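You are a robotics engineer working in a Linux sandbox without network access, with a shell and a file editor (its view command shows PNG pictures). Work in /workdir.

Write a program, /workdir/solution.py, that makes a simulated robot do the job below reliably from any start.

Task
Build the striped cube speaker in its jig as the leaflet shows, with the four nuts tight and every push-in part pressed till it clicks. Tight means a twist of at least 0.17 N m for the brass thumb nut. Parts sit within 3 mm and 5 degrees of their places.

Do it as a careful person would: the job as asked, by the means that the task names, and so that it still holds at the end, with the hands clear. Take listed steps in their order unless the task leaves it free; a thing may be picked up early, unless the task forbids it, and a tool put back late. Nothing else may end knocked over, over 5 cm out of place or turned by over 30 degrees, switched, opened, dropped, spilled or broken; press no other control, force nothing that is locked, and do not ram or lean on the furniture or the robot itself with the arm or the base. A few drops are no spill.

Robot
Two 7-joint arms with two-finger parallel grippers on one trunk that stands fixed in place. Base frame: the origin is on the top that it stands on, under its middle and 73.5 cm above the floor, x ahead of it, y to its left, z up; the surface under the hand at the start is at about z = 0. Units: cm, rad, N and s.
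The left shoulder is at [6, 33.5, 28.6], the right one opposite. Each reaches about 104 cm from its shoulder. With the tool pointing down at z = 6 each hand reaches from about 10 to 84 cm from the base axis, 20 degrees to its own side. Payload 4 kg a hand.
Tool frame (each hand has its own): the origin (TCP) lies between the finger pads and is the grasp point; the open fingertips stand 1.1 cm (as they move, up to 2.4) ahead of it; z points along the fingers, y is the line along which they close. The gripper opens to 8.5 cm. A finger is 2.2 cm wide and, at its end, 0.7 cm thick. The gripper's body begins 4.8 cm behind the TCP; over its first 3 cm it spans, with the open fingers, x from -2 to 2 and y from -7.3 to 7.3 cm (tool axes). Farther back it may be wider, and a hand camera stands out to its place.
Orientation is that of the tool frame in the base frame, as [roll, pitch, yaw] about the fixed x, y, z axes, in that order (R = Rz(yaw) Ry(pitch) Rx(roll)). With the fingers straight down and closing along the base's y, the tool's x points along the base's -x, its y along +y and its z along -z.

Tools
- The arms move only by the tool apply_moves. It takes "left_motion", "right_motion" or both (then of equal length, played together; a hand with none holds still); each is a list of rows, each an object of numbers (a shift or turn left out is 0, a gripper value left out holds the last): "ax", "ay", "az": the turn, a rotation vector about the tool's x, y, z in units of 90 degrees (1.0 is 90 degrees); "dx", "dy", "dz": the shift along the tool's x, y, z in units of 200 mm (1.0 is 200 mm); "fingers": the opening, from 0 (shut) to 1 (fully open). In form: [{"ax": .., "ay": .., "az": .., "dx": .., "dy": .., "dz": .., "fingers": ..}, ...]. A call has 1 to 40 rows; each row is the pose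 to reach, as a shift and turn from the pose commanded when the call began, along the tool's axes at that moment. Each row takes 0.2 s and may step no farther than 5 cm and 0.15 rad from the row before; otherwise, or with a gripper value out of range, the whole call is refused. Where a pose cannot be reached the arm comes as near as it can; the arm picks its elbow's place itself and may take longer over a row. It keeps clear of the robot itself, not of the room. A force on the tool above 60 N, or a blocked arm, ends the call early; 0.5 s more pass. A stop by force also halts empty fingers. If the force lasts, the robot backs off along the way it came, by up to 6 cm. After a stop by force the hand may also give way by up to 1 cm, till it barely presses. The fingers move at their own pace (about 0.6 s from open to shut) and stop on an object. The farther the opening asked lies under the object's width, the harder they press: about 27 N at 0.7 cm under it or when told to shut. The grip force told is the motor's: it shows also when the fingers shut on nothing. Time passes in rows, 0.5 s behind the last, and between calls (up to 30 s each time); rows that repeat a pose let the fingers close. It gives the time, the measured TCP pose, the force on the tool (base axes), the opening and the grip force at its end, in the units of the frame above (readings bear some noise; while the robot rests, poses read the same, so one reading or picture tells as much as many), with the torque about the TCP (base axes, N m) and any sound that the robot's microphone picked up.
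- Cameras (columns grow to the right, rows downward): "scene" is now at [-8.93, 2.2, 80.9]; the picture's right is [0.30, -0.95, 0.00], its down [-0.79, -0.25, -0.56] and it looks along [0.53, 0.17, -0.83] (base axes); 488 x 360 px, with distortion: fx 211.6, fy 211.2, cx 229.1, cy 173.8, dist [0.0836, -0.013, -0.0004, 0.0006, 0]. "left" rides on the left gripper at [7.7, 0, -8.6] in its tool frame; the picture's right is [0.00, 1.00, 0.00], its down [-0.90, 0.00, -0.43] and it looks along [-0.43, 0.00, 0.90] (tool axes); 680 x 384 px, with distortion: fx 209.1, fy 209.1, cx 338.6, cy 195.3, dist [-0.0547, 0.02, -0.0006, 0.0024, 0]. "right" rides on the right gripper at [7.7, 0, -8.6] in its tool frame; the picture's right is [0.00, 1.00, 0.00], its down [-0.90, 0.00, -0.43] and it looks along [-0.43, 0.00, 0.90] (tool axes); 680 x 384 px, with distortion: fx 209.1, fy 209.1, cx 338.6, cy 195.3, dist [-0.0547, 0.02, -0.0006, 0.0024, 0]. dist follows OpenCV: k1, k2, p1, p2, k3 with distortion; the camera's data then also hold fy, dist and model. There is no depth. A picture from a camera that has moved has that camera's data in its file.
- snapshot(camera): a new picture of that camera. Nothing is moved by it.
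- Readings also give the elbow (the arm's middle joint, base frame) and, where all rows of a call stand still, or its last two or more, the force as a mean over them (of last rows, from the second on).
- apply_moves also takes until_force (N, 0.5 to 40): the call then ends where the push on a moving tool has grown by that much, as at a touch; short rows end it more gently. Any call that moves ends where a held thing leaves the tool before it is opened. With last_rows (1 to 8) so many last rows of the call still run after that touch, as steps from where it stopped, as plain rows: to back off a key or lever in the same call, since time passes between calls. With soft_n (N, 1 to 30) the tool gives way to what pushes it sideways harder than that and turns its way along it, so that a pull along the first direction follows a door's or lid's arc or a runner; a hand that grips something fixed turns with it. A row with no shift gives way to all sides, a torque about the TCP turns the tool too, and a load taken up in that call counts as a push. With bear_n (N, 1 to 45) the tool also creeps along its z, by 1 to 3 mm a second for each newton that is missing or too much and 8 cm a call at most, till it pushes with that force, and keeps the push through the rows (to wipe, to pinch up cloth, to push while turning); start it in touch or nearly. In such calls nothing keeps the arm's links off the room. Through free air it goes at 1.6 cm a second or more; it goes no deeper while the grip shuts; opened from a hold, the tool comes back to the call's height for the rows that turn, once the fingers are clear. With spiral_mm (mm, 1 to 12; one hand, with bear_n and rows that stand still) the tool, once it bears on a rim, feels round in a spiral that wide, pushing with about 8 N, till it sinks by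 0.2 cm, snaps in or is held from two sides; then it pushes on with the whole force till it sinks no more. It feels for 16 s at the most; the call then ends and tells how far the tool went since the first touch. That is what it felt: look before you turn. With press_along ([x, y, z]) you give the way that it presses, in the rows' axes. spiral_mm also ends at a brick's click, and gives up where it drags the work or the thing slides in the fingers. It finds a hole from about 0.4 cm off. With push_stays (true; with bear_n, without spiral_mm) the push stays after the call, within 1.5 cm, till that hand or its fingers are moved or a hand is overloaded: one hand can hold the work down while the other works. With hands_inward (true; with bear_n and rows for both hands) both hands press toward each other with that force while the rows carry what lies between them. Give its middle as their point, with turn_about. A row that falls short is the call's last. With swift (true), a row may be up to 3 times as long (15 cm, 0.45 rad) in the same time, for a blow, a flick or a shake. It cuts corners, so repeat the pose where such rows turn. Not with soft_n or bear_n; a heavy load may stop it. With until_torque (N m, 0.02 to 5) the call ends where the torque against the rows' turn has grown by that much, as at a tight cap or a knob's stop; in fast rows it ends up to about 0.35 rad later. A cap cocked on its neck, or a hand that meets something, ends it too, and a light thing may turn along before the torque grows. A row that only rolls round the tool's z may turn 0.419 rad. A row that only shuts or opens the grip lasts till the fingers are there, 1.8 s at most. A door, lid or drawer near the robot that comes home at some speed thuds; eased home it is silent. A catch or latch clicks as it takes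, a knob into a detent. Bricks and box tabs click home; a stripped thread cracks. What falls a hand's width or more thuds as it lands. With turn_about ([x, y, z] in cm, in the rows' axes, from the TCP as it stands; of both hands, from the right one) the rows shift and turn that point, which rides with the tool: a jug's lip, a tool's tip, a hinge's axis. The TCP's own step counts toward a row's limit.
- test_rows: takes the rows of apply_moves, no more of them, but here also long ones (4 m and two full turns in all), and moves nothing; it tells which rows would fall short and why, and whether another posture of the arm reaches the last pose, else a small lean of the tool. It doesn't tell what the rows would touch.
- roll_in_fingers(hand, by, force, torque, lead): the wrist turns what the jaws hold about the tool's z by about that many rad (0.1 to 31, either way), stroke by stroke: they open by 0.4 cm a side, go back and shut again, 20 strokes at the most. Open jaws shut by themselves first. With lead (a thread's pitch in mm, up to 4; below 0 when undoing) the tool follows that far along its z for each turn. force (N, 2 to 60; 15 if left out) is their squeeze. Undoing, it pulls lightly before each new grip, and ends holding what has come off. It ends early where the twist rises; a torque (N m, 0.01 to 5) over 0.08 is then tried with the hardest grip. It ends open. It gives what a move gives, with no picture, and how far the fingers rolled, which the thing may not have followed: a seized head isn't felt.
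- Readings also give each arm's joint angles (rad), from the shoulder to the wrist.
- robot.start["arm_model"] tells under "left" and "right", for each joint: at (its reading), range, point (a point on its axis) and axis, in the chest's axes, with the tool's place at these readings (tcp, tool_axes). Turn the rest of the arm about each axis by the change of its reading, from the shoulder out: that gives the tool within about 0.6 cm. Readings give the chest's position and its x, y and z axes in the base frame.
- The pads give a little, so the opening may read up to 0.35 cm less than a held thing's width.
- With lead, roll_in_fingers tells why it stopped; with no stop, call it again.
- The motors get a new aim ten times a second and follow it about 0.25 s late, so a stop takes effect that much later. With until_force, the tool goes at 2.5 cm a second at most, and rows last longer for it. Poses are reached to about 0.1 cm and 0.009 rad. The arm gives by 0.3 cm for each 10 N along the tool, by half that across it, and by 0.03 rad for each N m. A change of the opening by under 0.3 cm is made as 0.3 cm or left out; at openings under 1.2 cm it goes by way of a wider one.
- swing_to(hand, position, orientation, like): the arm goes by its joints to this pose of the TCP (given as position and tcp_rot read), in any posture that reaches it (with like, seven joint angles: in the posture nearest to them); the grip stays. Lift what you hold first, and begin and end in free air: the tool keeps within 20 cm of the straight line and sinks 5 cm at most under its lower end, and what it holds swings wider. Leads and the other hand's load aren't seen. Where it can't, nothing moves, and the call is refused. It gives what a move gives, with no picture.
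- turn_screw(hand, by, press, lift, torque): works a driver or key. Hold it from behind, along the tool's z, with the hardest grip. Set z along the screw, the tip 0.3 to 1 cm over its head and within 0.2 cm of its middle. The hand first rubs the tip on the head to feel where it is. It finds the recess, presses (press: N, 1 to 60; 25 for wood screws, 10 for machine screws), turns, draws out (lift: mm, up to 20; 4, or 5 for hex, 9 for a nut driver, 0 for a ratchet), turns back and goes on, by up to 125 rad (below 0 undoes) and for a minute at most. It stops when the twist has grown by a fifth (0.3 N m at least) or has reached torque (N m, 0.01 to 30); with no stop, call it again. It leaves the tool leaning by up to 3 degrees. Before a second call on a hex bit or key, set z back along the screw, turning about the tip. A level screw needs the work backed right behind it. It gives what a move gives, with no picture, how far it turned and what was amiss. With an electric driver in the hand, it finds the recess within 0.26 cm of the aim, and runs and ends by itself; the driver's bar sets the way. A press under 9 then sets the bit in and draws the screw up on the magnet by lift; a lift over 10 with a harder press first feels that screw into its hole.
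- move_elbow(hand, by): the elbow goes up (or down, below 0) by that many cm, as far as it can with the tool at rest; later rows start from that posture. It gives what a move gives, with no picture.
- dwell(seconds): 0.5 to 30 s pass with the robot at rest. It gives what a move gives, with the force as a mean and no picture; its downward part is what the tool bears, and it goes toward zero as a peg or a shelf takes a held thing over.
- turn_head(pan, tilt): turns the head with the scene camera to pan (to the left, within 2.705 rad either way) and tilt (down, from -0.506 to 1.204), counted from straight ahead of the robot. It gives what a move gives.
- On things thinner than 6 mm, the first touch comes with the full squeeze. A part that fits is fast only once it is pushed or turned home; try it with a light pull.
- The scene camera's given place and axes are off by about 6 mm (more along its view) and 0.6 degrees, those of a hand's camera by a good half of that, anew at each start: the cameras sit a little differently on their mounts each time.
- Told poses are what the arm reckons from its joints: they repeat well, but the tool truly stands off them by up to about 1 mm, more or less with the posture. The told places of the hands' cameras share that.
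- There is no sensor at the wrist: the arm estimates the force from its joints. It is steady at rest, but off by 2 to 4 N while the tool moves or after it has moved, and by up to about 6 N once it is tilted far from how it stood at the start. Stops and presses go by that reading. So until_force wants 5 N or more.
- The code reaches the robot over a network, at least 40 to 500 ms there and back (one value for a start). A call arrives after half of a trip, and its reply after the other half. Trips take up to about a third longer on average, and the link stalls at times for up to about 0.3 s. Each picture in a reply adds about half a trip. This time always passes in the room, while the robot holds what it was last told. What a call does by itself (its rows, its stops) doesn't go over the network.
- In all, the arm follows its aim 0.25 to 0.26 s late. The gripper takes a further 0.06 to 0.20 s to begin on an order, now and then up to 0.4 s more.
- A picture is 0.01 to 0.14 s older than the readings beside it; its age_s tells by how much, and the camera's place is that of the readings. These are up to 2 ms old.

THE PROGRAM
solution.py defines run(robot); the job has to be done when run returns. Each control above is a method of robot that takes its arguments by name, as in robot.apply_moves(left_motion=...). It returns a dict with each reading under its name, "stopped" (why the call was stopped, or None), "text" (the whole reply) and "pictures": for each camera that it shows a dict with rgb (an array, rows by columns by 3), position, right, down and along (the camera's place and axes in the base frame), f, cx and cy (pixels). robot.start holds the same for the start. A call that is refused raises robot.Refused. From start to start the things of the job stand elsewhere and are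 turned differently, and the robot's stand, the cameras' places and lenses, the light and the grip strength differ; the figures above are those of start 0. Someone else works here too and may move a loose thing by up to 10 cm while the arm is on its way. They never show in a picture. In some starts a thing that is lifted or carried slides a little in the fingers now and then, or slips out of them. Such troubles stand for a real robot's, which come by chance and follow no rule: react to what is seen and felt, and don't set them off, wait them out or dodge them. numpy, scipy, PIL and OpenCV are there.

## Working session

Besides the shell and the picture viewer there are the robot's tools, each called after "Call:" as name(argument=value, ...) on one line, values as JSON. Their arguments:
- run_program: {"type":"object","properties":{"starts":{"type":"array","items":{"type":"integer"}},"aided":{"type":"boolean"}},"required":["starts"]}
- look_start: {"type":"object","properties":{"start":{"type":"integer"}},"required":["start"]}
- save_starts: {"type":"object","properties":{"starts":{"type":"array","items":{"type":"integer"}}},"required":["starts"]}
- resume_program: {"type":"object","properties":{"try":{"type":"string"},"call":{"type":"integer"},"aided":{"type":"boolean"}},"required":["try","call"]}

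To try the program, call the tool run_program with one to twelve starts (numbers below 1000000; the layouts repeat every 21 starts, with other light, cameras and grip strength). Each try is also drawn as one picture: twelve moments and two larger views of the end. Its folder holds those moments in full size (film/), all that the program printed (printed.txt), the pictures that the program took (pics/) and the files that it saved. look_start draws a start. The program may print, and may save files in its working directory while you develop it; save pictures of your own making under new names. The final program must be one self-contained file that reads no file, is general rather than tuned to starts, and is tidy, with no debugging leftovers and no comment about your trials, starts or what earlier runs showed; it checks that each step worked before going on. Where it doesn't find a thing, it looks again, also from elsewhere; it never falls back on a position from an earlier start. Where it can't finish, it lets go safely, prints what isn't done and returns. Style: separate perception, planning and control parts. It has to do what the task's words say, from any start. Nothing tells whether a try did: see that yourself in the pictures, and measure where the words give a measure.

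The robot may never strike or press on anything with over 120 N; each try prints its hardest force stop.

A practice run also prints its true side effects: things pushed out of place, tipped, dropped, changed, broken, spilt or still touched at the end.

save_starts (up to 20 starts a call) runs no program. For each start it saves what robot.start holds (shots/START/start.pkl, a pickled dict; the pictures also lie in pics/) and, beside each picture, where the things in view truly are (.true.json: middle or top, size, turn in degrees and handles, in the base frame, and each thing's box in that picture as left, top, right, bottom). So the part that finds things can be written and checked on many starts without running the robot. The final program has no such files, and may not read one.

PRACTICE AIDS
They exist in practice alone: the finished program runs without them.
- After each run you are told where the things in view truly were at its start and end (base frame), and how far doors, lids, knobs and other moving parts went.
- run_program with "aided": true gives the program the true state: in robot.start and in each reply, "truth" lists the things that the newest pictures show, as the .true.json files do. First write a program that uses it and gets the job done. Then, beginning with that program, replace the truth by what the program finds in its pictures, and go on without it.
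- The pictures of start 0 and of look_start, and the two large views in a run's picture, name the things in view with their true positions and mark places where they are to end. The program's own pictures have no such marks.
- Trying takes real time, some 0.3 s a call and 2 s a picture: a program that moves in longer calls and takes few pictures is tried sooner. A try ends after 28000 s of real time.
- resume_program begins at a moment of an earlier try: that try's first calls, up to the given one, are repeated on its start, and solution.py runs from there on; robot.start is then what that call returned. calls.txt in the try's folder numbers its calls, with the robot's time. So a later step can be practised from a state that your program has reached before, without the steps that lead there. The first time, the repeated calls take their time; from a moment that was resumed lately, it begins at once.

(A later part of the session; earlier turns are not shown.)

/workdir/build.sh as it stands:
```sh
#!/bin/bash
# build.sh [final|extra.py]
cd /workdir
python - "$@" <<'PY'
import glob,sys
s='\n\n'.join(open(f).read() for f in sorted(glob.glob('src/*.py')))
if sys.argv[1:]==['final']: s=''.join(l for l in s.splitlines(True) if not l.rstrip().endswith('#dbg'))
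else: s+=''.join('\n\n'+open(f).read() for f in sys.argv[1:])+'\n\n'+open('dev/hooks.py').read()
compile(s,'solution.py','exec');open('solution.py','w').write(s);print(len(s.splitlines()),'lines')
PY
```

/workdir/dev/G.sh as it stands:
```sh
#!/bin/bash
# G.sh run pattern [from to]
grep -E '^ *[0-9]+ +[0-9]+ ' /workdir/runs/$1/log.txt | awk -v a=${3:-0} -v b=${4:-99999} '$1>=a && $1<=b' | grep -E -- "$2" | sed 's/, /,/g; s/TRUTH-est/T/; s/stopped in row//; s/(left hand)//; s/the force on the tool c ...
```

```bash
cd /workdir && for s in 106 57 78; do echo "== $s"; W=120 dev/G.sh 031_start$s 'OFFSET|lowered|spiral|  bear |press |inspect grille|SETBACK|made out|snap|pop|thud|60 N|over 60|too' | grep -vE "ring|board|nut|driver|front|felt" | sed -E 's/# apply.*(bear_n=[0-9]+).* w ([0-9.]+) F (\[[^]]*\]).*/<\1 w\2 \3 CLICK>/' | cut -d' ' -f4- | tr '\n' '|' | cut -c1-2500; echo; done; grep -E "stopped|force" runs/031_start78/log.txt | grep -vE "changed|torque|sank" | cut -c1-330 | head
```

```text
== 106
# apply 3 until_f=6.0 [54.36,12.04,4.92] w 2.000 F [0.3,2.3,3.1] T 0.220 3 : FORCE|lowered amplifier 0.429 ['']|bear 0.419 [''] 20|<bear_n=27 w2.000 [-5.3,4.6,26.2] CLICK>|bear -0.070 ['snap'] 27|# apply 4 until_f=6.0 [59.57,11.99,5.56] w 1.800 F [1.0,-0.1,2.5] T 0.170 4 : FORCE|lowered battery 1.095 ['']|<bear_n=20 w1.800 [-3.5,2.3,8.4] CLICK>|spiral 0.975 None ['']|SETBACK it didn't find its way into its seat |# apply 4 until_f=6.0 [43.69,23.79,4.46] w 1.800 F [1.4,1.3,1.8] T 0.080 3 : FORCE|# apply 4 until_f=6.0 [59.5,12.0,4.9] w 1.800 F [-0.4,-0.2,2.1] T 0.090 4 : FORCE|lowered battery 0.350 ['']|bear 0.090 [''] 20|<bear_n=27 w1.800 [-8.4,1.2,27.1] CLICK>|bear -0.010 ['snap'] 27|# apply 4 until_f=6.0 [28.23,14.08,4.73] w 2.120 F [2.0,0.9,3.0] T 0.200 4 : FORCE|# apply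 6 until_f=6.0 [56.89,14.36,7.64] w 2.120 F [-0.6,1.3,2.9] T 0.090 5 : FORCE|# apply 4 until_f=6.0 [56.9,9.42,6.66] w 1.950 F [0.3,1.5,4.0] T 0.120 4 : FORCE|lowered port tube 0.127 ['']|<bear_n=20 w1.930 [-2.1,1.7,20.6] CLICK>|bear -0.103 ['snap'] 20|# apply 9 until_f=6.0 [56.92,12.06,12.92] w 5.550 F [0.8,2.8,4.3] T 0.100 9 : FORCE|# apply 5 until_f=6.0 [52.28,16.65,15.46] w 2.350 F [-1.9,-0.2,3.3] T 0.230 5 : FORCE|# apply 5 until_f=6.0 [61.52,16.59,15.31] w 2.400 F [0.5,0.9,3.7] T 0.200 5 : FORCE|# apply 21 [44.15,26.88,5.35] w 0.000 F [-2.8,2.1,1.3] T -0.020 8 : the held thing left the tool|SETBACK a move ended 23.8 cm short; 8 : the held thing left the tool|# apply 4 until_f=6.0 [52.3,7.49,15.35] w 2.400 F [-0.8,2.2,4.1] T 0.140 4 : FORCE|# apply 3 until_f=6.0 [34.26,27.82,2.93] w 2.350 F [1.7,-0.7,3.0] T 0.140 3 : FORCE|# apply 5 until_f=6.0 [61.49,7.35,15.38] w 2.350 F [-0.6,0.9,2.7] T 0.090 5 : FORCE|lowered button 0.064 ['']|# apply 4 until_f=6.0 [56.9,16.64,15.76] w 0.000 F [1.2,1.8,3.5] T 0.060 4 : FORCE|<bear_n=15 w0.000 [-3.3,3.0,15.2] CLICK>|press 15 -0.139 ['','snap']|# apply 4 until_f=6.0 [26.42,12.18,2.95] w 2.000 F [0.6,2.2,3.6] T 0.210 4 : FORCE|# apply 5 until_f=6.0 [52.35,12.09,15.62] w 2.000 F [-1.2,1.0,3.8] T 0.030 5 : FORCE|lowered knob 0.622 ['']|<bear_n=20 w2.000 [-2.9,0.6,11.3] CLICK>|bear -0.038 ['snap'] 20|# apply 4 until_f=6.0 [32.61,21.95,2.98] w 2.000 F [0.6,1.2,3.8] T 0.270 4 : FORCE|# apply 4 until_f=6.0 [61.59,11.94,15.07] w 2.000 F [-1.1,-0.4,4.1] T 0.030 4 : FORCE|lowered knob 0.087 ['']|bear -0.023 [''] 20|<bear_n=27 w1.950 [-7.4,3.4,25.9] CLICK>|bear -0.623 ['snap'] 27|# apply 3 until_f=6.0 [36.3,33.71,3.1] w 1.880 F [0.3,3.0,2.8] T 0.200 3 : FORCE|#

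== 57
# apply 3 until_f=6.0 [59.35,12.0,4.62] w 2.000 F [-0.1,0.9,1.6] T 0.020 3 : FORCE|lowered amplifier 0.103 ['']|<bear_n=20 w2.000 [-6.6,3.3,19.1] CLICK>|bear -0.017 ['snap'] 20|# apply 3 until_f=6.0 [64.56,12.09,4.8] w 1.800 F [-0.7,-0.3,-1.6] T 0.170 snap 3 : FORCE|lowered battery 0.272 ['snap']|# apply 6 until_f=6.0 [62.09,14.33,7.67] w 2.080 F [-0.9,-0.2,0.5] T 0.110 4 : FORCE|# apply 3 until_f=6.0 [62.08,9.35,6.93] w 2.000 F [-0.8,1.0,1.6] T 0.080 3 : FORCE|lowered port tube 0.469 ['']|bear 0.488 [''] 20|<bear_n=27 w2.000 [-6.0,3.6,17.1] CLICK>|bear -0.242 ['snap'] 27|# apply 1 until_f=6.0 [56.58,11.8,6.62] w 1.280 F [0.4,1.2,2.4] T 0.080 1 : FORCE|# apply 18 until_f=6.0 [56.61,11.82,8.49] w 1.280 F [0.0,0.7,1.5] T 0.110 18 : FORCE|# apply 14 until_f=6.0 [56.66,11.87,10.36] w 1.280 F [0.2,1.3,3.1] T 0.010 14 : FORCE|# apply 4 until_f=6.0 [57.33,16.55,15.35] w 2.360 F [-0.8,0.7,2.1] T 0.040 4 : FORCE|# apply 4 until_f=6.0 [66.57,16.6,15.34] w 2.320 F [0.4,0.3,2.9] T -0.100 4 : FORCE|# apply 5 until_f=6.0 [57.3,7.44,15.35] w 2.400 F [1.9,-0.3,1.6] T 0.030 5 : FORCE|# apply 5 until_f=6.0 [66.58,7.44,15.37] w 2.360 F [0.3,1.2,2.3] T -0.030 5 : FORCE|# apply 4 until_f=6.0 [62.03,16.67,15.5] w 1.600 F [-2.4,0.1,2.7] T 0.010 4 : FORCE|lowered button 0.580 ['']|<bear_n=15 w0.000 [-1.9,0.6,14.9] CLICK>|press 15 -0.140 ['','snap']|# apply 4 until_f=6.0 [57.37,12.08,15.44] w 2.000 F [-0.6,-1.2,0.1] T -0.040 4 : FORCE|lowered knob 0.454 ['']|<bear_n=20 w2.000 [-5.3,0.2,19.0] CLICK>|bear -0.176 ['snap'] 20|# apply 4 until_f=6.0 [66.6,12.05,15.48] w 2.000 F [0.0,0.0,-0.4] T -0.020 4 : FORCE|lowered knob 0.516 ['']|bear 0.046 [''] 20|<bear_n=27 w1.960 [-6.0,2.3,24.4] CLICK>|bear -0.574 ['snap'] 27|# apply 4 until_f=6.0 [36.15,33.63,3.11] w 1.840 F [-0.6,0.1,2.9] T -0.090 4 :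 FORCE|# apply 3 until_f=6.0 [62.09,7.53,14.8] w 1.840 F [0.0,-0.6,2.7] T -0.210 3 : FORCE|lowered tweeter 0.100 ['']|# apply 4 until_f=6.0 [62.11,7.48,15.5] w 1.520 F [0.2,-0.5,2.6] T -0.050 4 : FORCE|press 15 -0.116 ['','']|<bear_n=25 w1.360 [-2.0,1.4,23.6] CLICK>|press 25 -0.076 ['','','snap']|OFFSET grille 0.266 3.004|# apply 3 until_f=6.0 [61.8,12.01,14.48] w 5.760 F [0.5,-0.5,2.8] T -0.090 3 : FORCE|lowered grille 0.210 ['']|bear 0.181 [''] 20|<bear_n=27 w5.760 [-7.3,0.3,26.6] CLICK>|bear -0.160 ['snap'] 27|inspect grille [0.0,-0.03,0.09] 0.048 agree 0.688 0.918 |

== 78
# apply 4 until_f=6.0 [59.43,11.89,4.61] w 2.020 F [-0.4,0.2,2.6] T 0.090 4 : FORCE|lowered amplifier 0.109 ['']|<bear_n=20 w2.020 [-4.9,0.8,19.3] CLICK>|bear -0.021 ['snap'] 20|# apply 3 until_f=6.0 [64.69,11.94,4.63] w 1.800 F [0.5,-0.7,2.9] T 0.130 3 : FORCE|lowered battery 0.127 ['']|bear 0.086 [''] 20|<bear_n=27 w1.800 [-8.5,1.8,26.8] CLICK>|bear -0.014 ['snap'] 27|# apply 3 until_f=6.0 [62.04,9.42,6.99] w 2.020 F [0.4,-0.1,1.8] T 0.130 3 : FORCE|lowered port tube 0.451 ['']|<bear_n=20 w2.020 [-4.2,2.2,18.4] CLICK>|bear 0.001 ['snap'] 20|# apply 4 until_f=6.0 [57.38,16.56,15.41] w 2.300 F [-0.5,0.1,3.6] T 0.180 4 : FORCE|# apply 4 until_f=6.0 [66.62,16.51,15.27] w 2.300 F [0.3,0.1,1.9] T 0.100 4 : FORCE|# apply 5 until_f=6.0 [57.36,7.4,15.37] w 2.410 F [0.6,-1.4,2.8] T 0.240 5 : FORCE|# apply 4 until_f=6.0 [66.56,7.37,15.3] w 2.380 F [1.6,0.8,1.5] T 0.220 4 : FORCE|# apply 4 until_f=6.0 [61.96,16.6,14.99] w 1.580 F [0.7,0.0,1.9] T 0.230 4 : FORCE|lowered button 0.071 ['']|# apply 4 until_f=6.0 [62.0,16.48,15.78] w 0.000 F [0.6,-0.2,2.4] T 0.170 4 : FORCE|<bear_n=15 w0.000 [-3.3,0.5,14.9] CLICK>|press 15 -0.167 ['','snap']|# apply 5 until_f=6.0 [57.3,12.14,15.56] w 2.020 F [0.8,0.7,0.3] T 0.120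 4 : FORCE|lowered knob 0.617 ['']|<bear_n=20 w2.020 [-5.5,1.0,18.2] CLICK>|bear -0.143 ['snap'] 20|# apply 3 until_f=6.0 [34.41,27.68,2.91] w 2.020 F [1.5,-0.3,2.9] T 0.100 3 : FORCE|# apply 4 until_f=6.0 [66.52,11.97,15.06] w 2.020 F [0.4,-0.2,3.0] T 0.100 4 : FORCE|lowered knob 0.080 ['']|bear -0.049 [''] 20|<bear_n=27 w1.940 [-5.9,1.7,27.2] CLICK>|bear -0.600 ['snap'] 27|# apply 3 until_f=6.0 [36.25,33.64,3.08] w 1.840 F [0.9,-0.8,3.1] T 0.110 3 : FORCE|# apply 4 until_f=6.0 [61.91,7.47,14.78] w 1.840 F [1.0,-0.3,1.7] T 0.100 4 : FORCE|lowered tweeter 0.113 ['']|<bear_n=15 w1.840 [1.4,0.7,5.3] CLICK>|press 15 -0.837 ['','snap']|OFFSET grille 0.313 5.132|# apply 3 until_f=6.0 [62.12,11.57,14.53] w 5.760 F [0.7,0.8,2.8] T 0.100 3 : FORCE|lowered grille 0.308 ['']|bear 0.247 [''] 20|bear -0.312 [''] 27|# apply 4 until_f=6.0 [62.03,11.59,15.44] w 4.430 F [1.3,0.2,2.7] T 0.290 4 : FORCE|press 15 0.139 ['','']|<bear_n=25 w4.460 [-1.0,0.8,1.2] CLICK>|inspect grille [0.1,-0.12,-0.11] 0.125 agree 0.679 0.930 |SETBACK it didn't click |made out grille [62.21,11.78,12.46] tilt 0 fill 0.132 ev 77.695 agree 0.652 |OFFSET grille 0.279 4.893|# apply 3 until_f=6.0 [62.16,11.83,14.49] w 5.800 F [-0.3,1.5,2.2] T 0.170 3 : FORCE|lowered grille 0.260 ['']|bear 0.050 [''] 20|bear 

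 673   1567    # apply left_mo=6 bear_n=25 [62.54, 11.26, 15.33] w 4.460 F [-1.0, 0.8, 1.2] T 0.220 q [0.46, 0.82, 0.21, 1.12, -0.16, 1.2, -1.04]  stopped in row 6 (left hand): the force on the tool passed its limit at 60 N (the readings are from after the stop); the commanded
```

```bash
cd /workdir && W=200 dev/G.sh 031_start78 '.' 636 730 | grep -v snapshot | cut -c1-190; echo; W=200 dev/G.sh 031_start106 '.' 712 760 | grep -E "OFFSET|lowered|bear|press|inspect|SETB|made" | cut -c1-170; echo;  W=200 dev/G.sh 031_start106 '.' 50 72 | cut -c1-190
```

```text
 636 1509 take tweeter off [-0.02,0.04,-0.03] agree 0.786 0.000 w 1.840 T [0.07,0.11,0.0] yaw -148.0 tilt 0
 637 1511 # apply 3 [36.03,33.38,4.61] w 1.840 F [0.1,-0.5,-1.1] T 0.120 
 638 1516 # apply 21 [61.98,7.49,17.44] w 1.840 F [0.5,-0.3,0.3] T 0.170 
 639 1517 # apply 2 [61.96,7.5,15.87] w 1.840 F [0.6,-0.2,-0.2] T 0.060 
 640 1517 hold moved [0.0,-0.0,0.0] [-0.0,0.0,-0.0] agree 0.786 0.786 T [0.07,0.09,-0.02] yaw -164.0 tilt 0
 640 1517 misfit 0.021 0.411 0.004
 641 1518 # apply 4 until_f=6.0 [61.91,7.47,14.78] w 1.840 F [1.0,-0.3,1.7] T 0.100 4 : FORCE
 641 1518 lowered tweeter 0.113 ['']
 642 1519 # apply 1 [61.91,7.46,14.77] w 2.450 F [1.1,-0.2,1.3] T 0.100 
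 643 1521 # apply 4 [61.95,7.47,16.79] w 2.450 F [1.1,-0.3,0.4] T 0.200 
 644 1522 # apply 3 [61.86,7.4,16.75] w 1.550 F [1.3,0.4,0.4] T 0.180 
 645 1524 # apply 4 until_f=6.0 [62.01,7.47,15.51] w 1.550 F [1.3,-0.2,5.5] T 0.140 
 646 1526 # apply 6 bear_n=15 [61.96,7.49,14.67] w 1.840 F [1.4,0.7,5.3] T 0.090 snap 
 646 1526 press 15 -0.837 ['','snap']
 647 1527 # apply 1 [61.94,7.49,14.52] w 2.380 F [1.0,0.4,2.4] T 0.220 
 648 1528 # apply 4 [61.9,7.5,16.92] w 2.380 F [0.8,0.0,0.4] T 0.200 
 649 1530 # apply 5 [58.96,11.85,19.89] w 2.380 F [1.6,-1.0,-0.6] T 0.220 
 651 1535 # apply 20 [62.0,12.95,19.76] w 2.380 F [-0.3,-0.1,1.6] T 0.120 
 652 1535 inspect tweeter [0.17,0.0,-0.07] 0.000 agree 0.500 0.907 T [-0.18,0.08,0.07] yaw -165.0 tilt 0
 652 1535 transfer grille [58.4,24.1] merit 1.400 drop 0.000 turn -0.789 at [0.0,0.0,2.48]
 653 1538 # apply 10 [58.3,24.12,8.94] w 6.800 F [1.3,0.0,2.9] T 0.100 
 654 1538 confirm grille 0.629 0.084
 655 1539 # apply 3 [58.57,24.13,4.52] w 6.800 F [1.0,-0.3,2.5] T 0.140 
 656 1541 # apply 5 until_f=6.0 [58.59,24.01,2.49] w 6.800 F [0.3,0.7,3.2] T 0.380 
 657 1543 # apply 1 [58.6,24.01,2.51] w 5.760 F [0.5,0.8,3.2] T 0.410 
 658 1543 take grille off [0.09,-0.08,0.04] agree 0.379 0.028 w 5.760 
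 659 1544 # apply 3 [58.54,24.05,3.97] w 5.760 F [0.7,-0.2,-0.4] T -0.020 
 659 1544 OFFSET grille 0.313 5.132
 660 1548 # apply 17 [62.1,11.48,15.34] w 5.760 F [0.4,0.3,0.9] T 0.140 
 661 1548 hold moved [0.0,0.0,0.0] [0.0,-0.0,0.0] agree 0.437 0.437 
 661 1548 misfit 0.072 0.440 0.004
 662 1550 # apply 2 [62.08,11.57,14.85] w 5.760 F [0.8,-0.1,2.6] T 0.100 
 663 1550 hold moved [0.0,0.0,0.0] [-0.0,-0.0,0.0] agree 0.425 0.425 
 663 1550 misfit 0.027 -0.040 0.006
 664 1551 # apply 3 until_f=6.0 [62.12,11.57,14.53] w 5.760 F [0.7,0.8,2.8] T 0.100 3 : FORCE
 664 1551 lowered grille 0.308 ['']
 665 1553 # apply 6 bear_n=20 [62.2,11.52,14.47] w 5.760 F [-4.2,3.1,19.0] T 0.200 
 665 1553 bear 0.247 [''] 20
 666 1555 # apply 6 bear_n=27 [62.17,11.56,13.91] w 5.800 F [-6.7,4.2,25.3] T 0.160 
 666 1555 bear -0.312 [''] 27
 667 1557 # apply 1 [62.19,11.55,13.95] w 6.340 F [0.5,0.2,1.6] T 0.130 
 668 1559 # apply 4 [62.11,11.58,14.25] w 6.340 F [-0.1,-1.3,-0.6] T 0.250 
 669 1560 # apply 3 [62.18,11.47,15.74] w 6.340 F [-0.4,0.2,-0.1] T 0.110 
 670 1561 # apply 3 [62.08,11.68,16.44] w 4.430 F [1.1,-1.0,0.5] T 0.230 
 671 1563 # apply 4 until_f=6.0 [62.03,11.59,15.44] w 4.430 F [1.3,0.2,2.7] T 0.290 4 : FORCE
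 672 1565 # apply 6 bear_n=15 [62.32,11.41,15.29] w 4.570 F [0.0,-0.6,11.0] T 0.230 
 672 1565 press 15 0.139 ['','']
 673 1567 # apply 6 bear_n=25 [62.54,11.26,15.33] w 4.460 F [-1.0,0.8,1.2] T 0.220 6 : the force on the tool passed its limit at 60 N (the readings are from after the stop); the commanded
 674 1568 # apply 3 [62.51,11.28,16.53] w 4.430 F [1.5,0.3,-1.4] T 0.130 
 675 1571 # apply 12 [58.98,11.9,19.77] w 4.430 F [1.7,1.2,0.4] T 0.060 
 677 1576 # apply 20 [61.99,12.92,19.81] w 4.430 F [-0.1,-0.4,0.7] T 0.140 
 678 1576 inspect grille [0.1,-0.12,-0.11] 0.125 agree 0.679 0.930 
 678 1576 SETBACK it didn't click 
 679 1578 # apply 4 [61.95,12.9,22.28] w 4.430 F [1.0,-0.1,-0.4] T 0.080 
 680 1583 # apply 20 [59.0,11.92,20.69] w 4.430 F [0.3,0.5,1.0] T 0.320 
 681 1584 # apply 1 [59.0,11.91,20.7] w 8.500 F [0.4,0.6,1.1] T 0.320 
 683 1588 # apply 19 [61.98,12.81,20.71] w 8.500 F [0.5,0.0,0.1] T 0.210 
 685 1594 # apply 7 [67.32,9.71,24.85] w 8.500 F [0.1,0.7,1.1] T 0.160 
 687 1598 # apply 16 [74.23,8.03,24.96] w 8.500 F [0.1,0.0,0.1] T 0.170 
 689 1602 # apply 15 [75.48,6.96,24.88] w 8.500 F [-0.4,0.3,0.6] T 0.280 
 691 1606 # apply 15 [69.51,2.12,24.91] w 8.500 F [0.6,1.6,-0.1] T 0.230 
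 692 1606 made out grille [62.21,11.78,12.46] tilt 0 fill 0.132 ev 77.695 agree 0.652 
 692 1606 transfer grille [62.21,11.78] merit 1.272 drop 0.000 turn 1.568 at [0.0,0.0,2.48]
 693 1612 # apply 12 [62.16,11.76,20.86] w 6.800 F [0.4,0.8,0.8] T 0.150 
 694 1612 confirm grille 0.680 0.000
 695 1614 # apply 3 [62.21,11.84,16.3] w 6.800 F [2.0,0.5,2.3] T 0.240 
 696 1615 # apply 5 until_f=6.0 [62.24,11.75,14.38] w 6.800 F [0.1,0.2,3.6] T 0.210 
 697 1617 # apply 1 [62.23,11.75,14.38] w 5.800 F [0.3,0.1,3.6] T 0.200 
 698 1617 take grille off [-0.13,0.02,0.05] agree 0.589 0.000 w 5.800 
 699 1618 # apply 3 [62.24,11.74,15.86] w 5.800 F [0.5,0.4,-0.9] T 0.100 
 699 1618 OFFSET grille 0.279 4.893
 700 1623 # apply 21 [62.07,11.7,15.33] w 5.800 F [1.0,0.6,0.8] T 0.190 
 701 1623 hold moved [0.0,-0.0,0.0] [0.0,0.0,-0.0] agree 0.589 0.589 
 701 1623 misfit 0.070 0.430 0.002
 702 1624 # apply 2 [62.16,11.75,14.87] w 5.800 F [0.4,0.7,1.3] T 0.210 
 703 1624 hold moved [-0.0,0.0,0.0] [0.0,-0.0,-0.0] agree 0.533 0.533 
 703 1624 misfit 0.048 -0.008 0.002
 704 1626 # apply 3 until_f=6.0 [62.16,11.83,14.49] w 5.800 F [-0.3,1.5,2.2] T 0.170 3 : FORCE
 704 1626 lowered grille 0.260 ['']
 705 1628 # apply 6 bear_n=20 [62.17,11.87,14.28] w 5.800 F [-7.7,5.0,20.2] T 0.200 
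 705 1628 bear 0.050 [''] 20
 706 1630 # apply 6 bear_n=27 [62.16,11.88,14.16] w 5.800 F [-9.0,5.4,26.4] T 0.200 
 706 1630 bear -0.070 [''] 27
 707 1632 # apply 1 [62.18,11.86,14.25] w 6.370 F [1.0,0.2,1.0] T 0.280 
 708 1633 # apply 4 [62.1,11.78,14.34] w 6.370 F [1.1,0.7,-1.2] T 0.250 
 709 1634 # apply 3 [62.24,11.87,16.05] w 6.370 F [0.6,1.2,1.1] T 0.190 
 710 1636 # apply 3 [61.99,11.59,16.44] w 4.430 F [0.3,1.0,0.9] T 0.170 
 711 1637 # apply 4 until_f=6.0 [62.1,11.64,15.18] w 4.460 F [0.6,-0.2,2.4] T 0.180 4 : FORCE
 712 1640 # apply 6 bear_n=15 [62.17,11.6,15.22] w 4.070 F [-1.2,0.7,14.0] T 0.230 
 712 1640 press 15 0.069 ['','']
 713 1642 # apply 6 bear_n=25 [62.17,11.59,15.11] w 4.180 F [-4.1,1.6,24.6] T 0.270 snap 
 713 1642 press 25 -0.041 ['','','snap']
 714 1644 # apply 1 [62.15,11.6,15.14] w 4.680 F [0.7,0.1,-0.1] T 0.140 
 715 1645 # apply 3 [62.11,11.62,15.03] w 4.720 F [1.9,-0.6,4.7] T 0.200 
 716 1646 # apply 3 [62.01,11.6,16.31] w 4.680 F [-0.2,0.3,-1.1] T 0.250 
 717 1649 # apply 12 [59.05,11.85,19.82] w 4.680 F [2.4,-0.3,0.5] T 0.170 
 719 1654 # apply 20 [61.89,12.89,19.8] w 4.680 F [-0.1,-0.4,0.3] T 0.330 
 720 1654 inspect grille [0.04,0.04,0.17] 0.020 agree 0.667 0.878 
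 721 1656 # move_ by=30 [61.97,12.93,19.78] w 4.680 F [0.3,-0.8,0.0] T 0.320 
 722 1659 # apply 14 [40.0,25.94,29.98] w 4.680 F [2.0,-1.0,0.3] T 0.220 

 718 1975 made out tweeter [56.97,7.58,12.45] tilt 0 fill 0.685 ev 27.171 agree 0.567 T [0.13,-0.08,-0.05] yaw 169.0 tilt 0
 731 1999 lowered tweeter 0.160 ['']
 732 2001 # apply 6 bear_n=20 [56.94,7.48,14.65] w 1.850 F [-5.6,3.5,20.2] T 0.030 snap 
 732 2001 bear 0.020 ['snap'] 20
 739 2014 inspect tweeter [0.02,-0.05,-0.09] 0.000 agree 0.571 1.000 T [0.14,0.02,0.08] yaw 170.0 tilt 0
 746 2027 OFFSET grille 0.334 3.859
 750 2037 lowered grille 0.021 ['']
 751 2039 # apply 6 bear_n=20 [56.81,11.77,14.19] w 5.800 F [-4.1,3.9,20.3] T 0.020 
 751 2039 bear 0.001 [''] 20
 752 2041 # apply 6 bear_n=27 [56.78,11.81,14.0] w 5.800 F [-6.7,4.1,26.2] T 0.050 snap 
 752 2041 bear -0.189 ['snap'] 27
 759 2056 inspect grille [-0.03,-0.04,0.16] 0.049 agree 0.690 0.950 

 51 143 # apply 20 [56.84,13.06,18.47] w 2.480 F [0.0,2.9,1.7] T 0.040 
 52 143 inspect amplifier [0.04,-0.03,0.23] 0.001 agree 0.750 0.999 T [0.1,-0.05,-0.23] yaw 179.0 tilt 0
 52 143 transfer battery [43.66,23.78] merit 0.904 drop 0.000 turn -0.006 at [0.0,0.0,3.49]
 53 146 # apply 10 [43.68,23.83,9.99] w 2.800 F [-0.7,0.4,3.4] T 0.130 
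 54 146 confirm battery 0.838 0.000
 55 149 # apply 3 [43.65,23.65,6.51] w 2.800 F [0.5,0.5,1.0] T -0.030 
 56 151 # apply 7 until_f=6.0 [43.66,23.68,3.45] w 2.800 F [1.4,0.3,5.0] T 0.020 
 57 152 # apply 1 [43.67,23.71,3.47] w 1.800 F [-0.6,1.9,2.2] T -0.030 
 58 152 take battery off [-0.02,-0.05,-0.03] agree 0.750 0.000 w 1.800 T [0.1,0.11,-0.0] yaw 171.0 tilt 0
 59 155 # apply 3 [43.71,23.67,5.04] w 1.800 F [-0.6,2.1,-1.1] T -0.210 
 60 160 MOVED battery pack [59.6,12.0,2.4] [15.8,-11.7,-0.3] tilt 6
 60 160 # apply 19 [59.55,12.03,5.65] w 1.800 F [0.3,0.0,3.0] T 0.180 
 61 160 hold moved [0.0,0.0,0.0] [0.0,0.0,-0.0] agree 0.150 0.150 T [0.13,0.05,-0.95] yaw 179.0 tilt 6
 61 160 misfit 0.060 0.248 0.008
 62 162 # apply 4 until_f=6.0 [59.57,11.99,5.56] w 1.800 F [1.0,-0.1,2.5] T 0.170 4 : FORCE
 62 162 lowered battery 1.095 ['']
 63 180 # apply 6 bear_n=20 spiral_=3 [59.63,12.0,5.44] w 1.800 F [-3.5,2.3,8.4] T 0.370 
 63 180 spiral 0.975 None ['']
 63 180 SETBACK it didn't find its way into its seat 
 64 181 # apply 3 [59.84,11.94,6.57] w 1.800 F [-0.5,0.6,-1.6] T -0.050 
 65 186 MOVED battery pack [43.7,23.9,1.4] [0.0,0.1,0.3] tilt 3
 65 186 # apply 18 [43.65,23.85,4.67] w 1.800 F [0.6,0.4,2.3] T 0.120 
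 66 187 # apply 4 until_f=6.0 [43.69,23.79,4.46] w 1.800 F [1.4,1.3,1.8] T 0.080 3 : FORCE
 67 189 # apply 1 [43.7,23.78,4.45] w 2.800 F [1.7,1.0,1.2] T 0.080 
 68 191 # apply 5 [43.61,23.81,7.21] w 2.800 F [0.1,-0.3,0.7] T -0.060 
 68 191 transfer battery [43.64,23.79] merit 0.904 drop 0.000 turn -0.006 at [0.0,0.0,3.49]
 69 192 # apply 3 [43.72,23.84,10.02] w 2.800 F [-2.2,2.0,0.8] T 0.070 
 70 192 confirm battery 0.892 0.000
 71 195 # apply 3 [43.63,23.85,6.49] w 2.800 F [1.9,1.7,1.3] T 0.090 
 72 197 # apply 7 until_f=6.0 [43.54,23.82,3.43] w 2.800 F [-0.2,1.1,2.4] T 0.150 
```

```bash
cd /workdir && ./build.sh final && cp solution.py dev/final_032.py && rm -rf dev/src_032 && cp -r src dev/src_032 && diff dev/final_029.py solution.py; awk 'length>120' solution.py | wc -l; grep -nE "dbg|truth|open\(|pickle" solution.py | head; python -m pyflakes solution.py 2>/dev/null | head
```

```text
2213 lines
1941c1941
<     def press_on(self, part, forces=(15, 25, 35, 45)):
---
>     def press_on(self, part, forces=(15, 25, 35)):
1950,1951c1950,1953
<             if not self.arm.heard(CLICKS, since):
<                 self.arm.bear_down(force)
---
>             if self.arm.heard(CLICKS, since) or self.arm.bear_down(force):
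>                 break
>         if part.kind.tender and self.arm.squeezing:  # the fingertips have slid off its rim and now hold it
>             self.arm.set_fingers(self.arm.opening + RELEASE_SLACK)
1997a2000
> PUSHES = (20, 27)  # N, on a part that is still in the fingers
2003,2004c2006,2007
<     was taken from (origin) or lost (lost_at), the tool's poses of all grips so far (tried), and how many
<     sounds had been heard before (since)."""
---
>     was taken from (origin) or lost (lost_at), whether it has just been pressed in vain (stuck), the tool's
>     poses of all grips so far (tried), and how many sounds had been heard before (since)."""
2010c2013
<         self.tried, self.since = [], 0
---
>         self.stuck, self.tried, self.since = False, [], 0
2045a2049
>         stuck, self.stuck = self.stuck, False
2048c2052
<             if has_dropped_in(part, seat, step.entry):
---
>             if has_dropped_in(part, seat, step.entry) and not stuck:
2101c2105
<         force = 20 if step.fixing == "pushed" else 8
---
>         pushes = PUSHES if step.fixing == "pushed" else ()
2103c2107
<             self.arm.bear_down(force, spiral_mm=3)
---
>             self.arm.bear_down(min(pushes, default=8), spiral_mm=3)
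2106,2107c2110,2112
<         elif step.fixing == "pushed" and not self.clicked:
<             self.arm.bear_down(force)
---
>         for force in pushes:
>             if not self.clicked:
>                 self.arm.bear_down(force)
2144c2149
<             self.placed, self.lost_at = None, seat
---
>             self.placed, self.lost_at, self.stuck = None, seat, step.fixing == "pushed"
2173c2178
<             any(self.press_on(part, (15, 25, 32)) for part in self.scene.built[::-1] if part.kind in pushed)
---
>             any(self.press_on(part) for part in self.scene.built[::-1] if part.kind in pushed)
2183c2188
<         self.tried, self.since = [], len(self.arm.sounds)
---
>         self.stuck, self.tried, self.since = False, [], len(self.arm.sounds)
0
```

Call:
run_program(starts=[107,108,109,110,111])

```text
start 107: the program ran to its end; ended at 1714 s after 768 calls; force stops 0; side effects: none; picture: runs/032_start107/film.png
truly, at the start (base frame, cm): felt damper middle [26.1, 25.2, 2.0], turned 178.0 degrees; birch ring middle [92.1, 26.8, 1.0], turned 176.0 degrees; walnut ring middle [75.6, 28.5, 1.0], turned 152.0 degrees; birch ring middle [74.0, 10.9, 1.0], turned -178.0 degrees; walnut ring middle [95.7, 11.7, 1.0], turned 178.0 degrees; birch driver board middle [38.2, 12.5, 0.8], turned -171.0 degrees; white cone driver middle [61.3, 26.8, 1.8], turned -154.0 degrees; walnut front plate middle [18.3, 12.0, 1.0], turned 175.0 degrees; battery pack middle [45.2, 25.4, 1.1], turned 163.0 degrees; amplifier module middle [36.5, 23.6, 1.1], turned 175.0 degrees; port tube middle [30.3, 23.8, 2.4], turned 174.0 degrees; brass thumb nut middle [47.8, 33.8, 0.7], turned 175.0 degrees; brass thumb nut middle [40.6, 32.7, 0.7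], turned 156.0 degrees; brass thumb nut middle [35.3, 33.2, 0.7], turned 179.0 degrees; brass thumb nut middle [28.1, 32.3, 0.7], turned -177.0 degrees; copper dome tweeter middle [21.6, 25.9, 0.9], turned 164.0 degrees
truly, at the end (base frame, cm): birch ring middle [57.1, 11.9, 6.3], turned 180.0 degrees; walnut ring middle [57.0, 11.9, 4.4], turned 180.0 degrees; birch ring middle [57.0, 11.9, 2.5], turned -180.0 degrees; walnut ring middle [57.0, 11.9, 8.2], turned 180.0 degrees; birch driver board middle [57.1, 12.0, 10.0], turned 180.0 degrees; walnut front plate middle [57.0, 12.0, 11.8], turned 180.0 degrees; brass thumb nut middle [61.7, 16.5, 12.7], turned 142.0 degrees; brass thumb nut middle [52.5, 16.6, 12.7], turned 83.0 degrees; brass thumb nut middle [52.4, 7.4, 12.7], turned -92.0 degrees; brass thumb nut middle [61.6, 7.3, 12.7], turned -87.0 degrees; copper dome tweeter middle [57.0, 7.5, 12.5], turned 148.0 degrees; aluminium knob middle [61.6, 12.0, 12.8], turned 180.0 degrees; aluminium knob middle [52.4, 12.0, 12.8], turned -156.0 degrees; power button middle [57.1, 16.6, 12.6], turned 174.0 degrees; round grille middle [57.0, 12.0, 12.3], turned 149.0 degrees; walnut speaker back middle [57.1, 11.9, 6.4], turned 180.0 degrees

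start 108: the program ran to its end; ended at 1690 s after 708 calls; force stops 0; side effects: none; picture: runs/032_start108/film.png
truly, at the start (base frame, cm): felt damper middle [28.4, 26.8, 2.0], turned -180.0 degrees; birch ring middle [96.6, 26.7, 1.0], turned -164.0 degrees; walnut ring middle [80.5, 30.1, 1.0], turned 170.0 degrees; birch ring middle [79.8, 14.8, 1.0], turned 177.0 degrees; walnut ring middle [100.8, 10.6, 1.0], turned 176.0 degrees; birch driver board middle [43.8, 12.2, 0.8], turned 178.0 degrees; white cone driver middle [68.0, 28.1, 1.8], turned -176.0 degrees; walnut front plate middle [28.3, 10.0, 1.0], turned -161.0 degrees; battery pack middle [47.5, 24.8, 1.1], turned 178.0 degrees; amplifier module middle [42.8, 22.6, 1.1], turned -180.0 degrees; port tube middle [39.1, 26.1, 2.4], turned 167.0 degrees; brass thumb nut middle [48.7, 30.8, 0.7], turned -174.0 degrees; brass thumb nut middle [46.5, 36.4, 0.7], turned 175.0 degrees; brass thumb nut middle [41.0, 34.5, 0.7], turned -156.0 degrees; brass thumb nut middle [35.2, 32.7, 0.7], turned -149.0 degrees; copper dome tweeter middle [24.2, 25.4, 0.9], turned -168.0 degrees
truly, at the end (base frame, cm): birch ring middle [61.9, 12.0, 6.3], turned 180.0 degrees; walnut ring middle [61.9, 12.0, 4.4], turned 180.0 degrees; birch ring middle [61.9, 12.0, 2.5], turned 180.0 degrees; walnut ring middle [61.9, 12.0, 8.2], turned 180.0 degrees; birch driver board middle [61.9, 12.1, 10.0], turned 180.0 degrees; walnut front plate middle [61.9, 12.0, 11.8], turned 180.0 degrees; brass thumb nut middle [57.3, 7.5, 12.7], turned -87.0 degrees; brass thumb nut middle [57.4, 16.7, 12.7], turned -86.0 degrees; brass thumb nut middle [66.6, 16.6, 12.7], turned 112.0 degrees; brass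 thumb nut middle [66.5, 7.4, 12.7], turned 84.0 degrees; copper dome tweeter middle [61.9, 7.5, 12.5], turned 176.0 degrees; aluminium knob middle [66.5, 12.0, 12.8], turned -136.0 degrees; aluminium knob middle [57.3, 12.1, 12.8], turned -146.0 degrees; power button middle [62.0, 16.6, 12.6], turned 105.0 degrees; round grille middle [61.9, 12.0, 12.3], turned 173.0 degrees; walnut speaker back middle [62.0, 12.0, 6.4], turned 180.0 degrees

start 109: the program ran to its end; ended at 1659 s after 707 calls; force stops 0; side effects: none; picture: runs/032_start109/film.png
truly, at the start (base frame, cm): felt damper middle [37.6, 34.5, 2.0], turned 160.0 degrees; birch ring middle [91.9, 26.7, 1.0], turned -170.0 degrees; walnut ring middle [75.6, 30.2, 1.0], turned -179.0 degrees; birch ring middle [73.7, 9.6, 1.0], turned -169.0 degrees; walnut ring middle [94.7, 10.5, 1.0], turned 174.0 degrees; birch driver board middle [39.1, 10.3, 0.8], turned -170.0 degrees; white cone driver middle [61.9, 25.0, 1.8], turned 155.0 degrees; walnut front plate middle [22.7, 12.3, 1.0], turned -179.0 degrees; battery pack middle [42.8, 23.2, 1.1], turned 163.0 degrees; amplifier module middle [37.9, 23.2, 1.1], turned 176.0 degrees; port tube middle [33.2, 20.3, 2.4], turned 165.0 degrees; brass thumb nut middle [44.4, 34.2, 0.7], turned 172.0 degrees; brass thumb nut middle [41.2, 29.0, 0.7], turned -163.0 degrees; brass thumb nut middle [33.6, 28.7, 0.7], turned -169.0 degrees; brass thumb nut middle [29.3, 36.0, 0.7], turned -162.0 degrees; copper dome tweeter middle [24.6, 36.7, 0.9], turned -177.0 degrees
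truly, at the end (base frame, cm): birch ring middle [57.0, 11.9, 6.3], turned -180.0 degrees; walnut ring middle [57.0, 11.9, 4.4], turned -180.0 degrees; birch ring middle [57.0, 11.9, 2.6], turned -180.0 degrees; walnut ring middle [57.0, 11.9, 8.2], turned 180.0 degrees; birch driver board middle [57.0, 11.9, 10.0], turned 180.0 degrees; walnut front plate middle [57.0, 11.9, 11.8], turned 180.0 degrees; brass thumb nut middle [52.5, 16.5, 12.7], turned 109.0 degrees; brass thumb nut middle [61.7, 16.5, 12.7], turned 124.0 degrees; brass thumb nut middle [52.5, 7.3, 12.7], turned -88.0 degrees; brass thumb nut middle [61.7, 7.3, 12.7], turned -53.0 degrees; copper dome tweeter middle [57.0, 7.4, 12.5], turned 169.0 degrees; aluminium knob middle [52.4, 11.9, 12.8], turned -164.0 degrees; aluminium knob middle [61.6, 11.9, 12.8], turned 159.0 degrees; power button middle [57.0, 16.5, 12.6], turned -144.0 degrees; round grille middle [57.0, 11.9, 12.2], turned 174.0 degrees; walnut speaker back middle [57.1, 11.9, 6.4], turned -180.0 degrees

start 110: the program ran to its end; ended at 1891 s after 688 calls; force stops 0; side effects: none; picture: runs/032_start110/film.png
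truly, at the start (base frame, cm): felt damper middle [31.9, 23.3, 2.0], turned 140.0 degrees; birch ring middle [94.0, 29.7, 1.0], turned -165.0 degrees; walnut ring middle [76.9, 26.6, 1.0], turned -160.0 degrees; birch ring middle [73.8, 9.1, 1.0], turned -173.0 degrees; walnut ring middle [95.2, 10.7, 1.0], turned -171.0 degrees; birch driver board middle [39.2, 9.9, 0.8], turned 172.0 degrees; white cone driver middle [64.6, 27.7, 1.8], turned 177.0 degrees; walnut front plate middle [18.3, 8.5, 1.0], turned 175.0 degrees; battery pack middle [44.7, 22.2, 1.1], turned -172.0 degrees; amplifier module middle [40.0, 21.2, 1.1], turned 176.0 degrees; port tube middle [41.6, 28.0, 2.4], turned 151.0 degrees; brass thumb nut middle [46.0, 28.4, 0.7], turned -179.0 degrees; brass thumb nut middle [47.1, 34.9, 0.7], turned 149.0 degrees; brass thumb nut middle [33.2, 31.5, 0.7], turned 148.0 degrees; brass thumb nut middle [26.9, 30.2, 0.7], turned 170.0 degrees; copper dome tweeter middle [27.3, 18.3, 0.9], turned 162.0 degrees
truly, at the end (base frame, cm): birch ring middle [57.0, 11.9, 6.3], turned 180.0 degrees; walnut ring middle [57.0, 11.9, 4.4], turned 180.0 degrees; birch ring middle [57.0, 11.9, 2.5], turned 180.0 degrees; walnut ring middle [57.0, 11.9, 8.2], turned -180.0 degrees; birch driver board middle [57.0, 11.9, 10.0], turned 180.0 degrees; walnut front plate middle [57.1, 12.0, 11.8], turned 180.0 degrees; brass thumb nut middle [61.7, 16.6, 12.7], turned 74.0 degrees; brass thumb nut middle [52.5, 16.6, 12.7], turned 30.0 degrees; brass thumb nut middle [52.5, 7.4, 12.7], turned -135.0 degrees; brass thumb nut middle [61.7, 7.4, 12.7], turned 141.0 degrees; copper dome tweeter middle [57.1, 7.5, 12.5], turned 146.0 degrees; aluminium knob middle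 [52.5, 12.0, 12.8], turned -134.0 degrees; aluminium knob middle [61.7, 12.0, 12.8], turned -165.0 degrees; power button middle [57.1, 16.6, 12.6], turned 169.0 degrees; round grille middle [57.1, 12.0, 12.2], turned 176.0 degrees; walnut speaker back middle [57.1, 12.0, 6.4], turned -180.0 degrees

start 111: the program ran to its end; ended at 1680 s after 748 calls; force stops 0; side effects: none; picture: runs/032_start111/film.png
truly, at the start (base frame, cm): felt damper middle [27.1, 25.3, 2.0], turned 176.0 degrees; birch ring middle [91.3, 30.7, 1.0], turned -176.0 degrees; walnut ring middle [75.5, 29.4, 1.0], turned 170.0 degrees; birch ring middle [73.7, 12.0, 1.0], turned -172.0 degrees; walnut ring middle [90.7, 11.4, 1.0], turned 176.0 degrees; birch driver board middle [40.6, 11.0, 0.8], turned 165.0 degrees; white cone driver middle [62.6, 24.9, 1.8], turned 152.0 degrees; walnut front plate middle [23.0, 12.4, 1.0], turned 168.0 degrees; battery pack middle [44.0, 25.1, 1.1], turned 171.0 degrees; amplifier module middle [39.7, 25.7, 1.1], turned -171.0 degrees; port tube middle [35.4, 24.5, 2.4], turned 172.0 degrees; brass thumb nut middle [44.5, 33.5, 0.7], turned 178.0 degrees; brass thumb nut middle [38.2, 34.9, 0.7], turned -179.0 degrees; brass thumb nut middle [33.2, 29.2, 0.7], turned -156.0 degrees; brass thumb nut middle [27.5, 29.7, 0.7], turned -173.0 degrees; copper dome tweeter middle [21.4, 22.5, 0.9], turned -179.0 degrees
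truly, at the end (base frame, cm): birch ring middle [57.0, 11.9, 6.3], turned -180.0 degrees; walnut ring middle [57.0, 11.9, 4.4], turned -180.0 degrees; birch ring middle [57.0, 11.9, 2.5], turned -180.0 degrees; walnut ring middle [57.0, 11.9, 8.2], turned 180.0 degrees; birch driver board middle [57.0, 11.9, 10.0], turned 180.0 degrees; walnut front plate middle [57.0, 11.9, 11.8], turned -180.0 degrees; brass thumb nut middle [61.7, 16.5, 12.7], turned 126.0 degrees; brass thumb nut middle [52.5, 16.5, 12.7], turned 163.0 degrees; brass thumb nut middle [52.5, 7.3, 12.7], turned -62.0 degrees; brass thumb nut middle [61.7, 7.3, 12.7], turned 134.0 degrees; copper dome tweeter middle [57.0, 7.4, 12.5], turned 167.0 degrees; aluminium knob middle [61.6, 11.9, 12.8], turned -131.0 degrees; aluminium knob middle [52.4, 11.9, 12.8], turned -178.0 degrees; power button middle [57.0, 16.5, 12.6], turned 166.0 degrees; round grille middle [57.0, 11.9, 12.3], turned 136.0 degrees; walnut speaker back middle [57.1, 11.9, 6.4], turned -180.0 degrees
```

View /workdir/runs/032_start110/film.png

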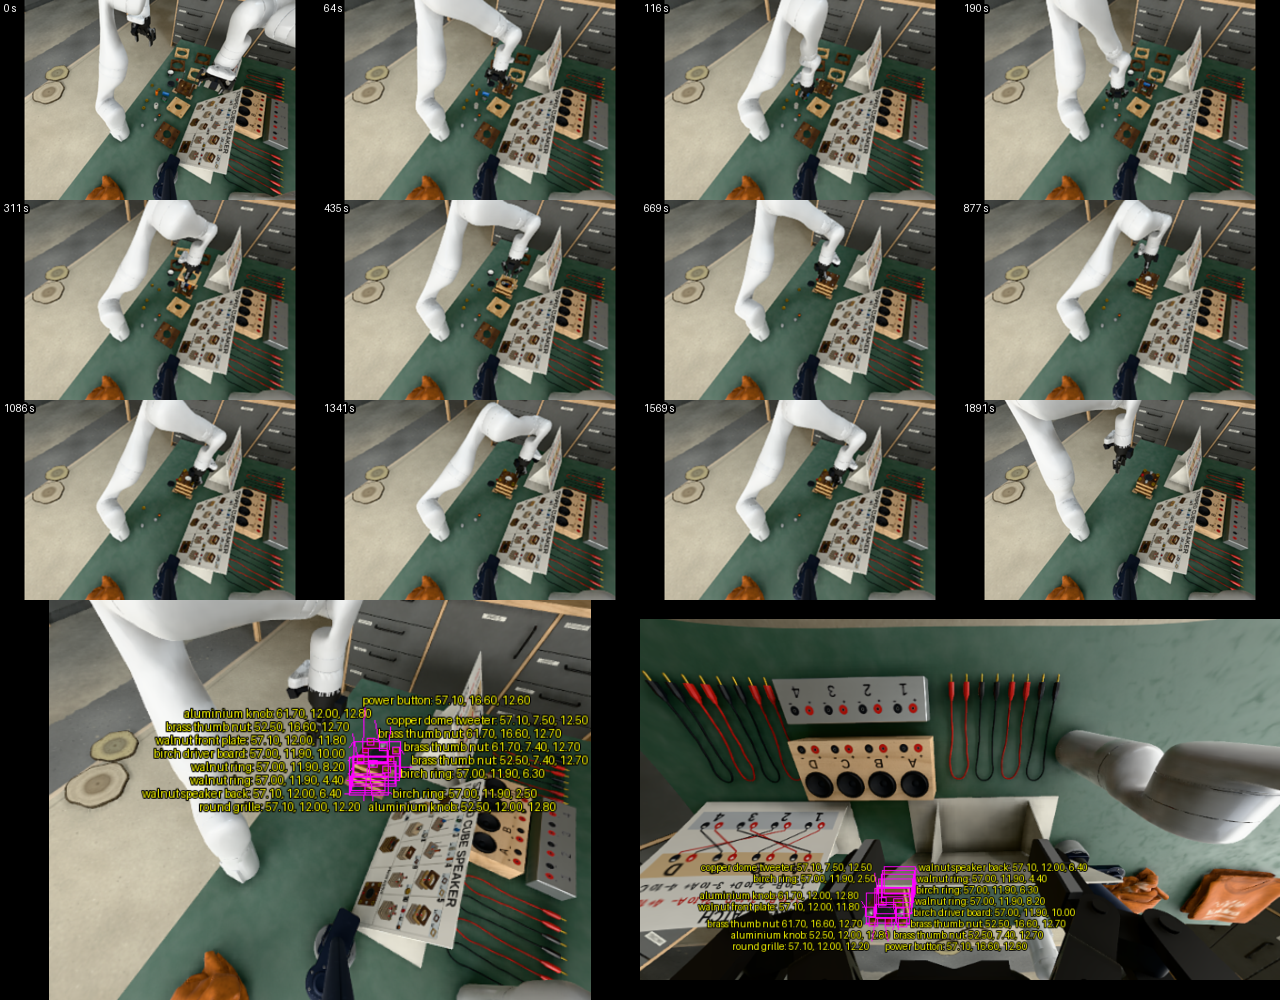

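```bash
cd /workdir; wc -c runs/032_start*/printed.txt; cmp solution.py dev/final_032.py
```

```text
0 runs/032_start107/printed.txt
0 runs/032_start108/printed.txt
0 runs/032_start109/printed.txt
0 runs/032_start110/printed.txt
0 runs/032_start111/printed.txt
0 total
```

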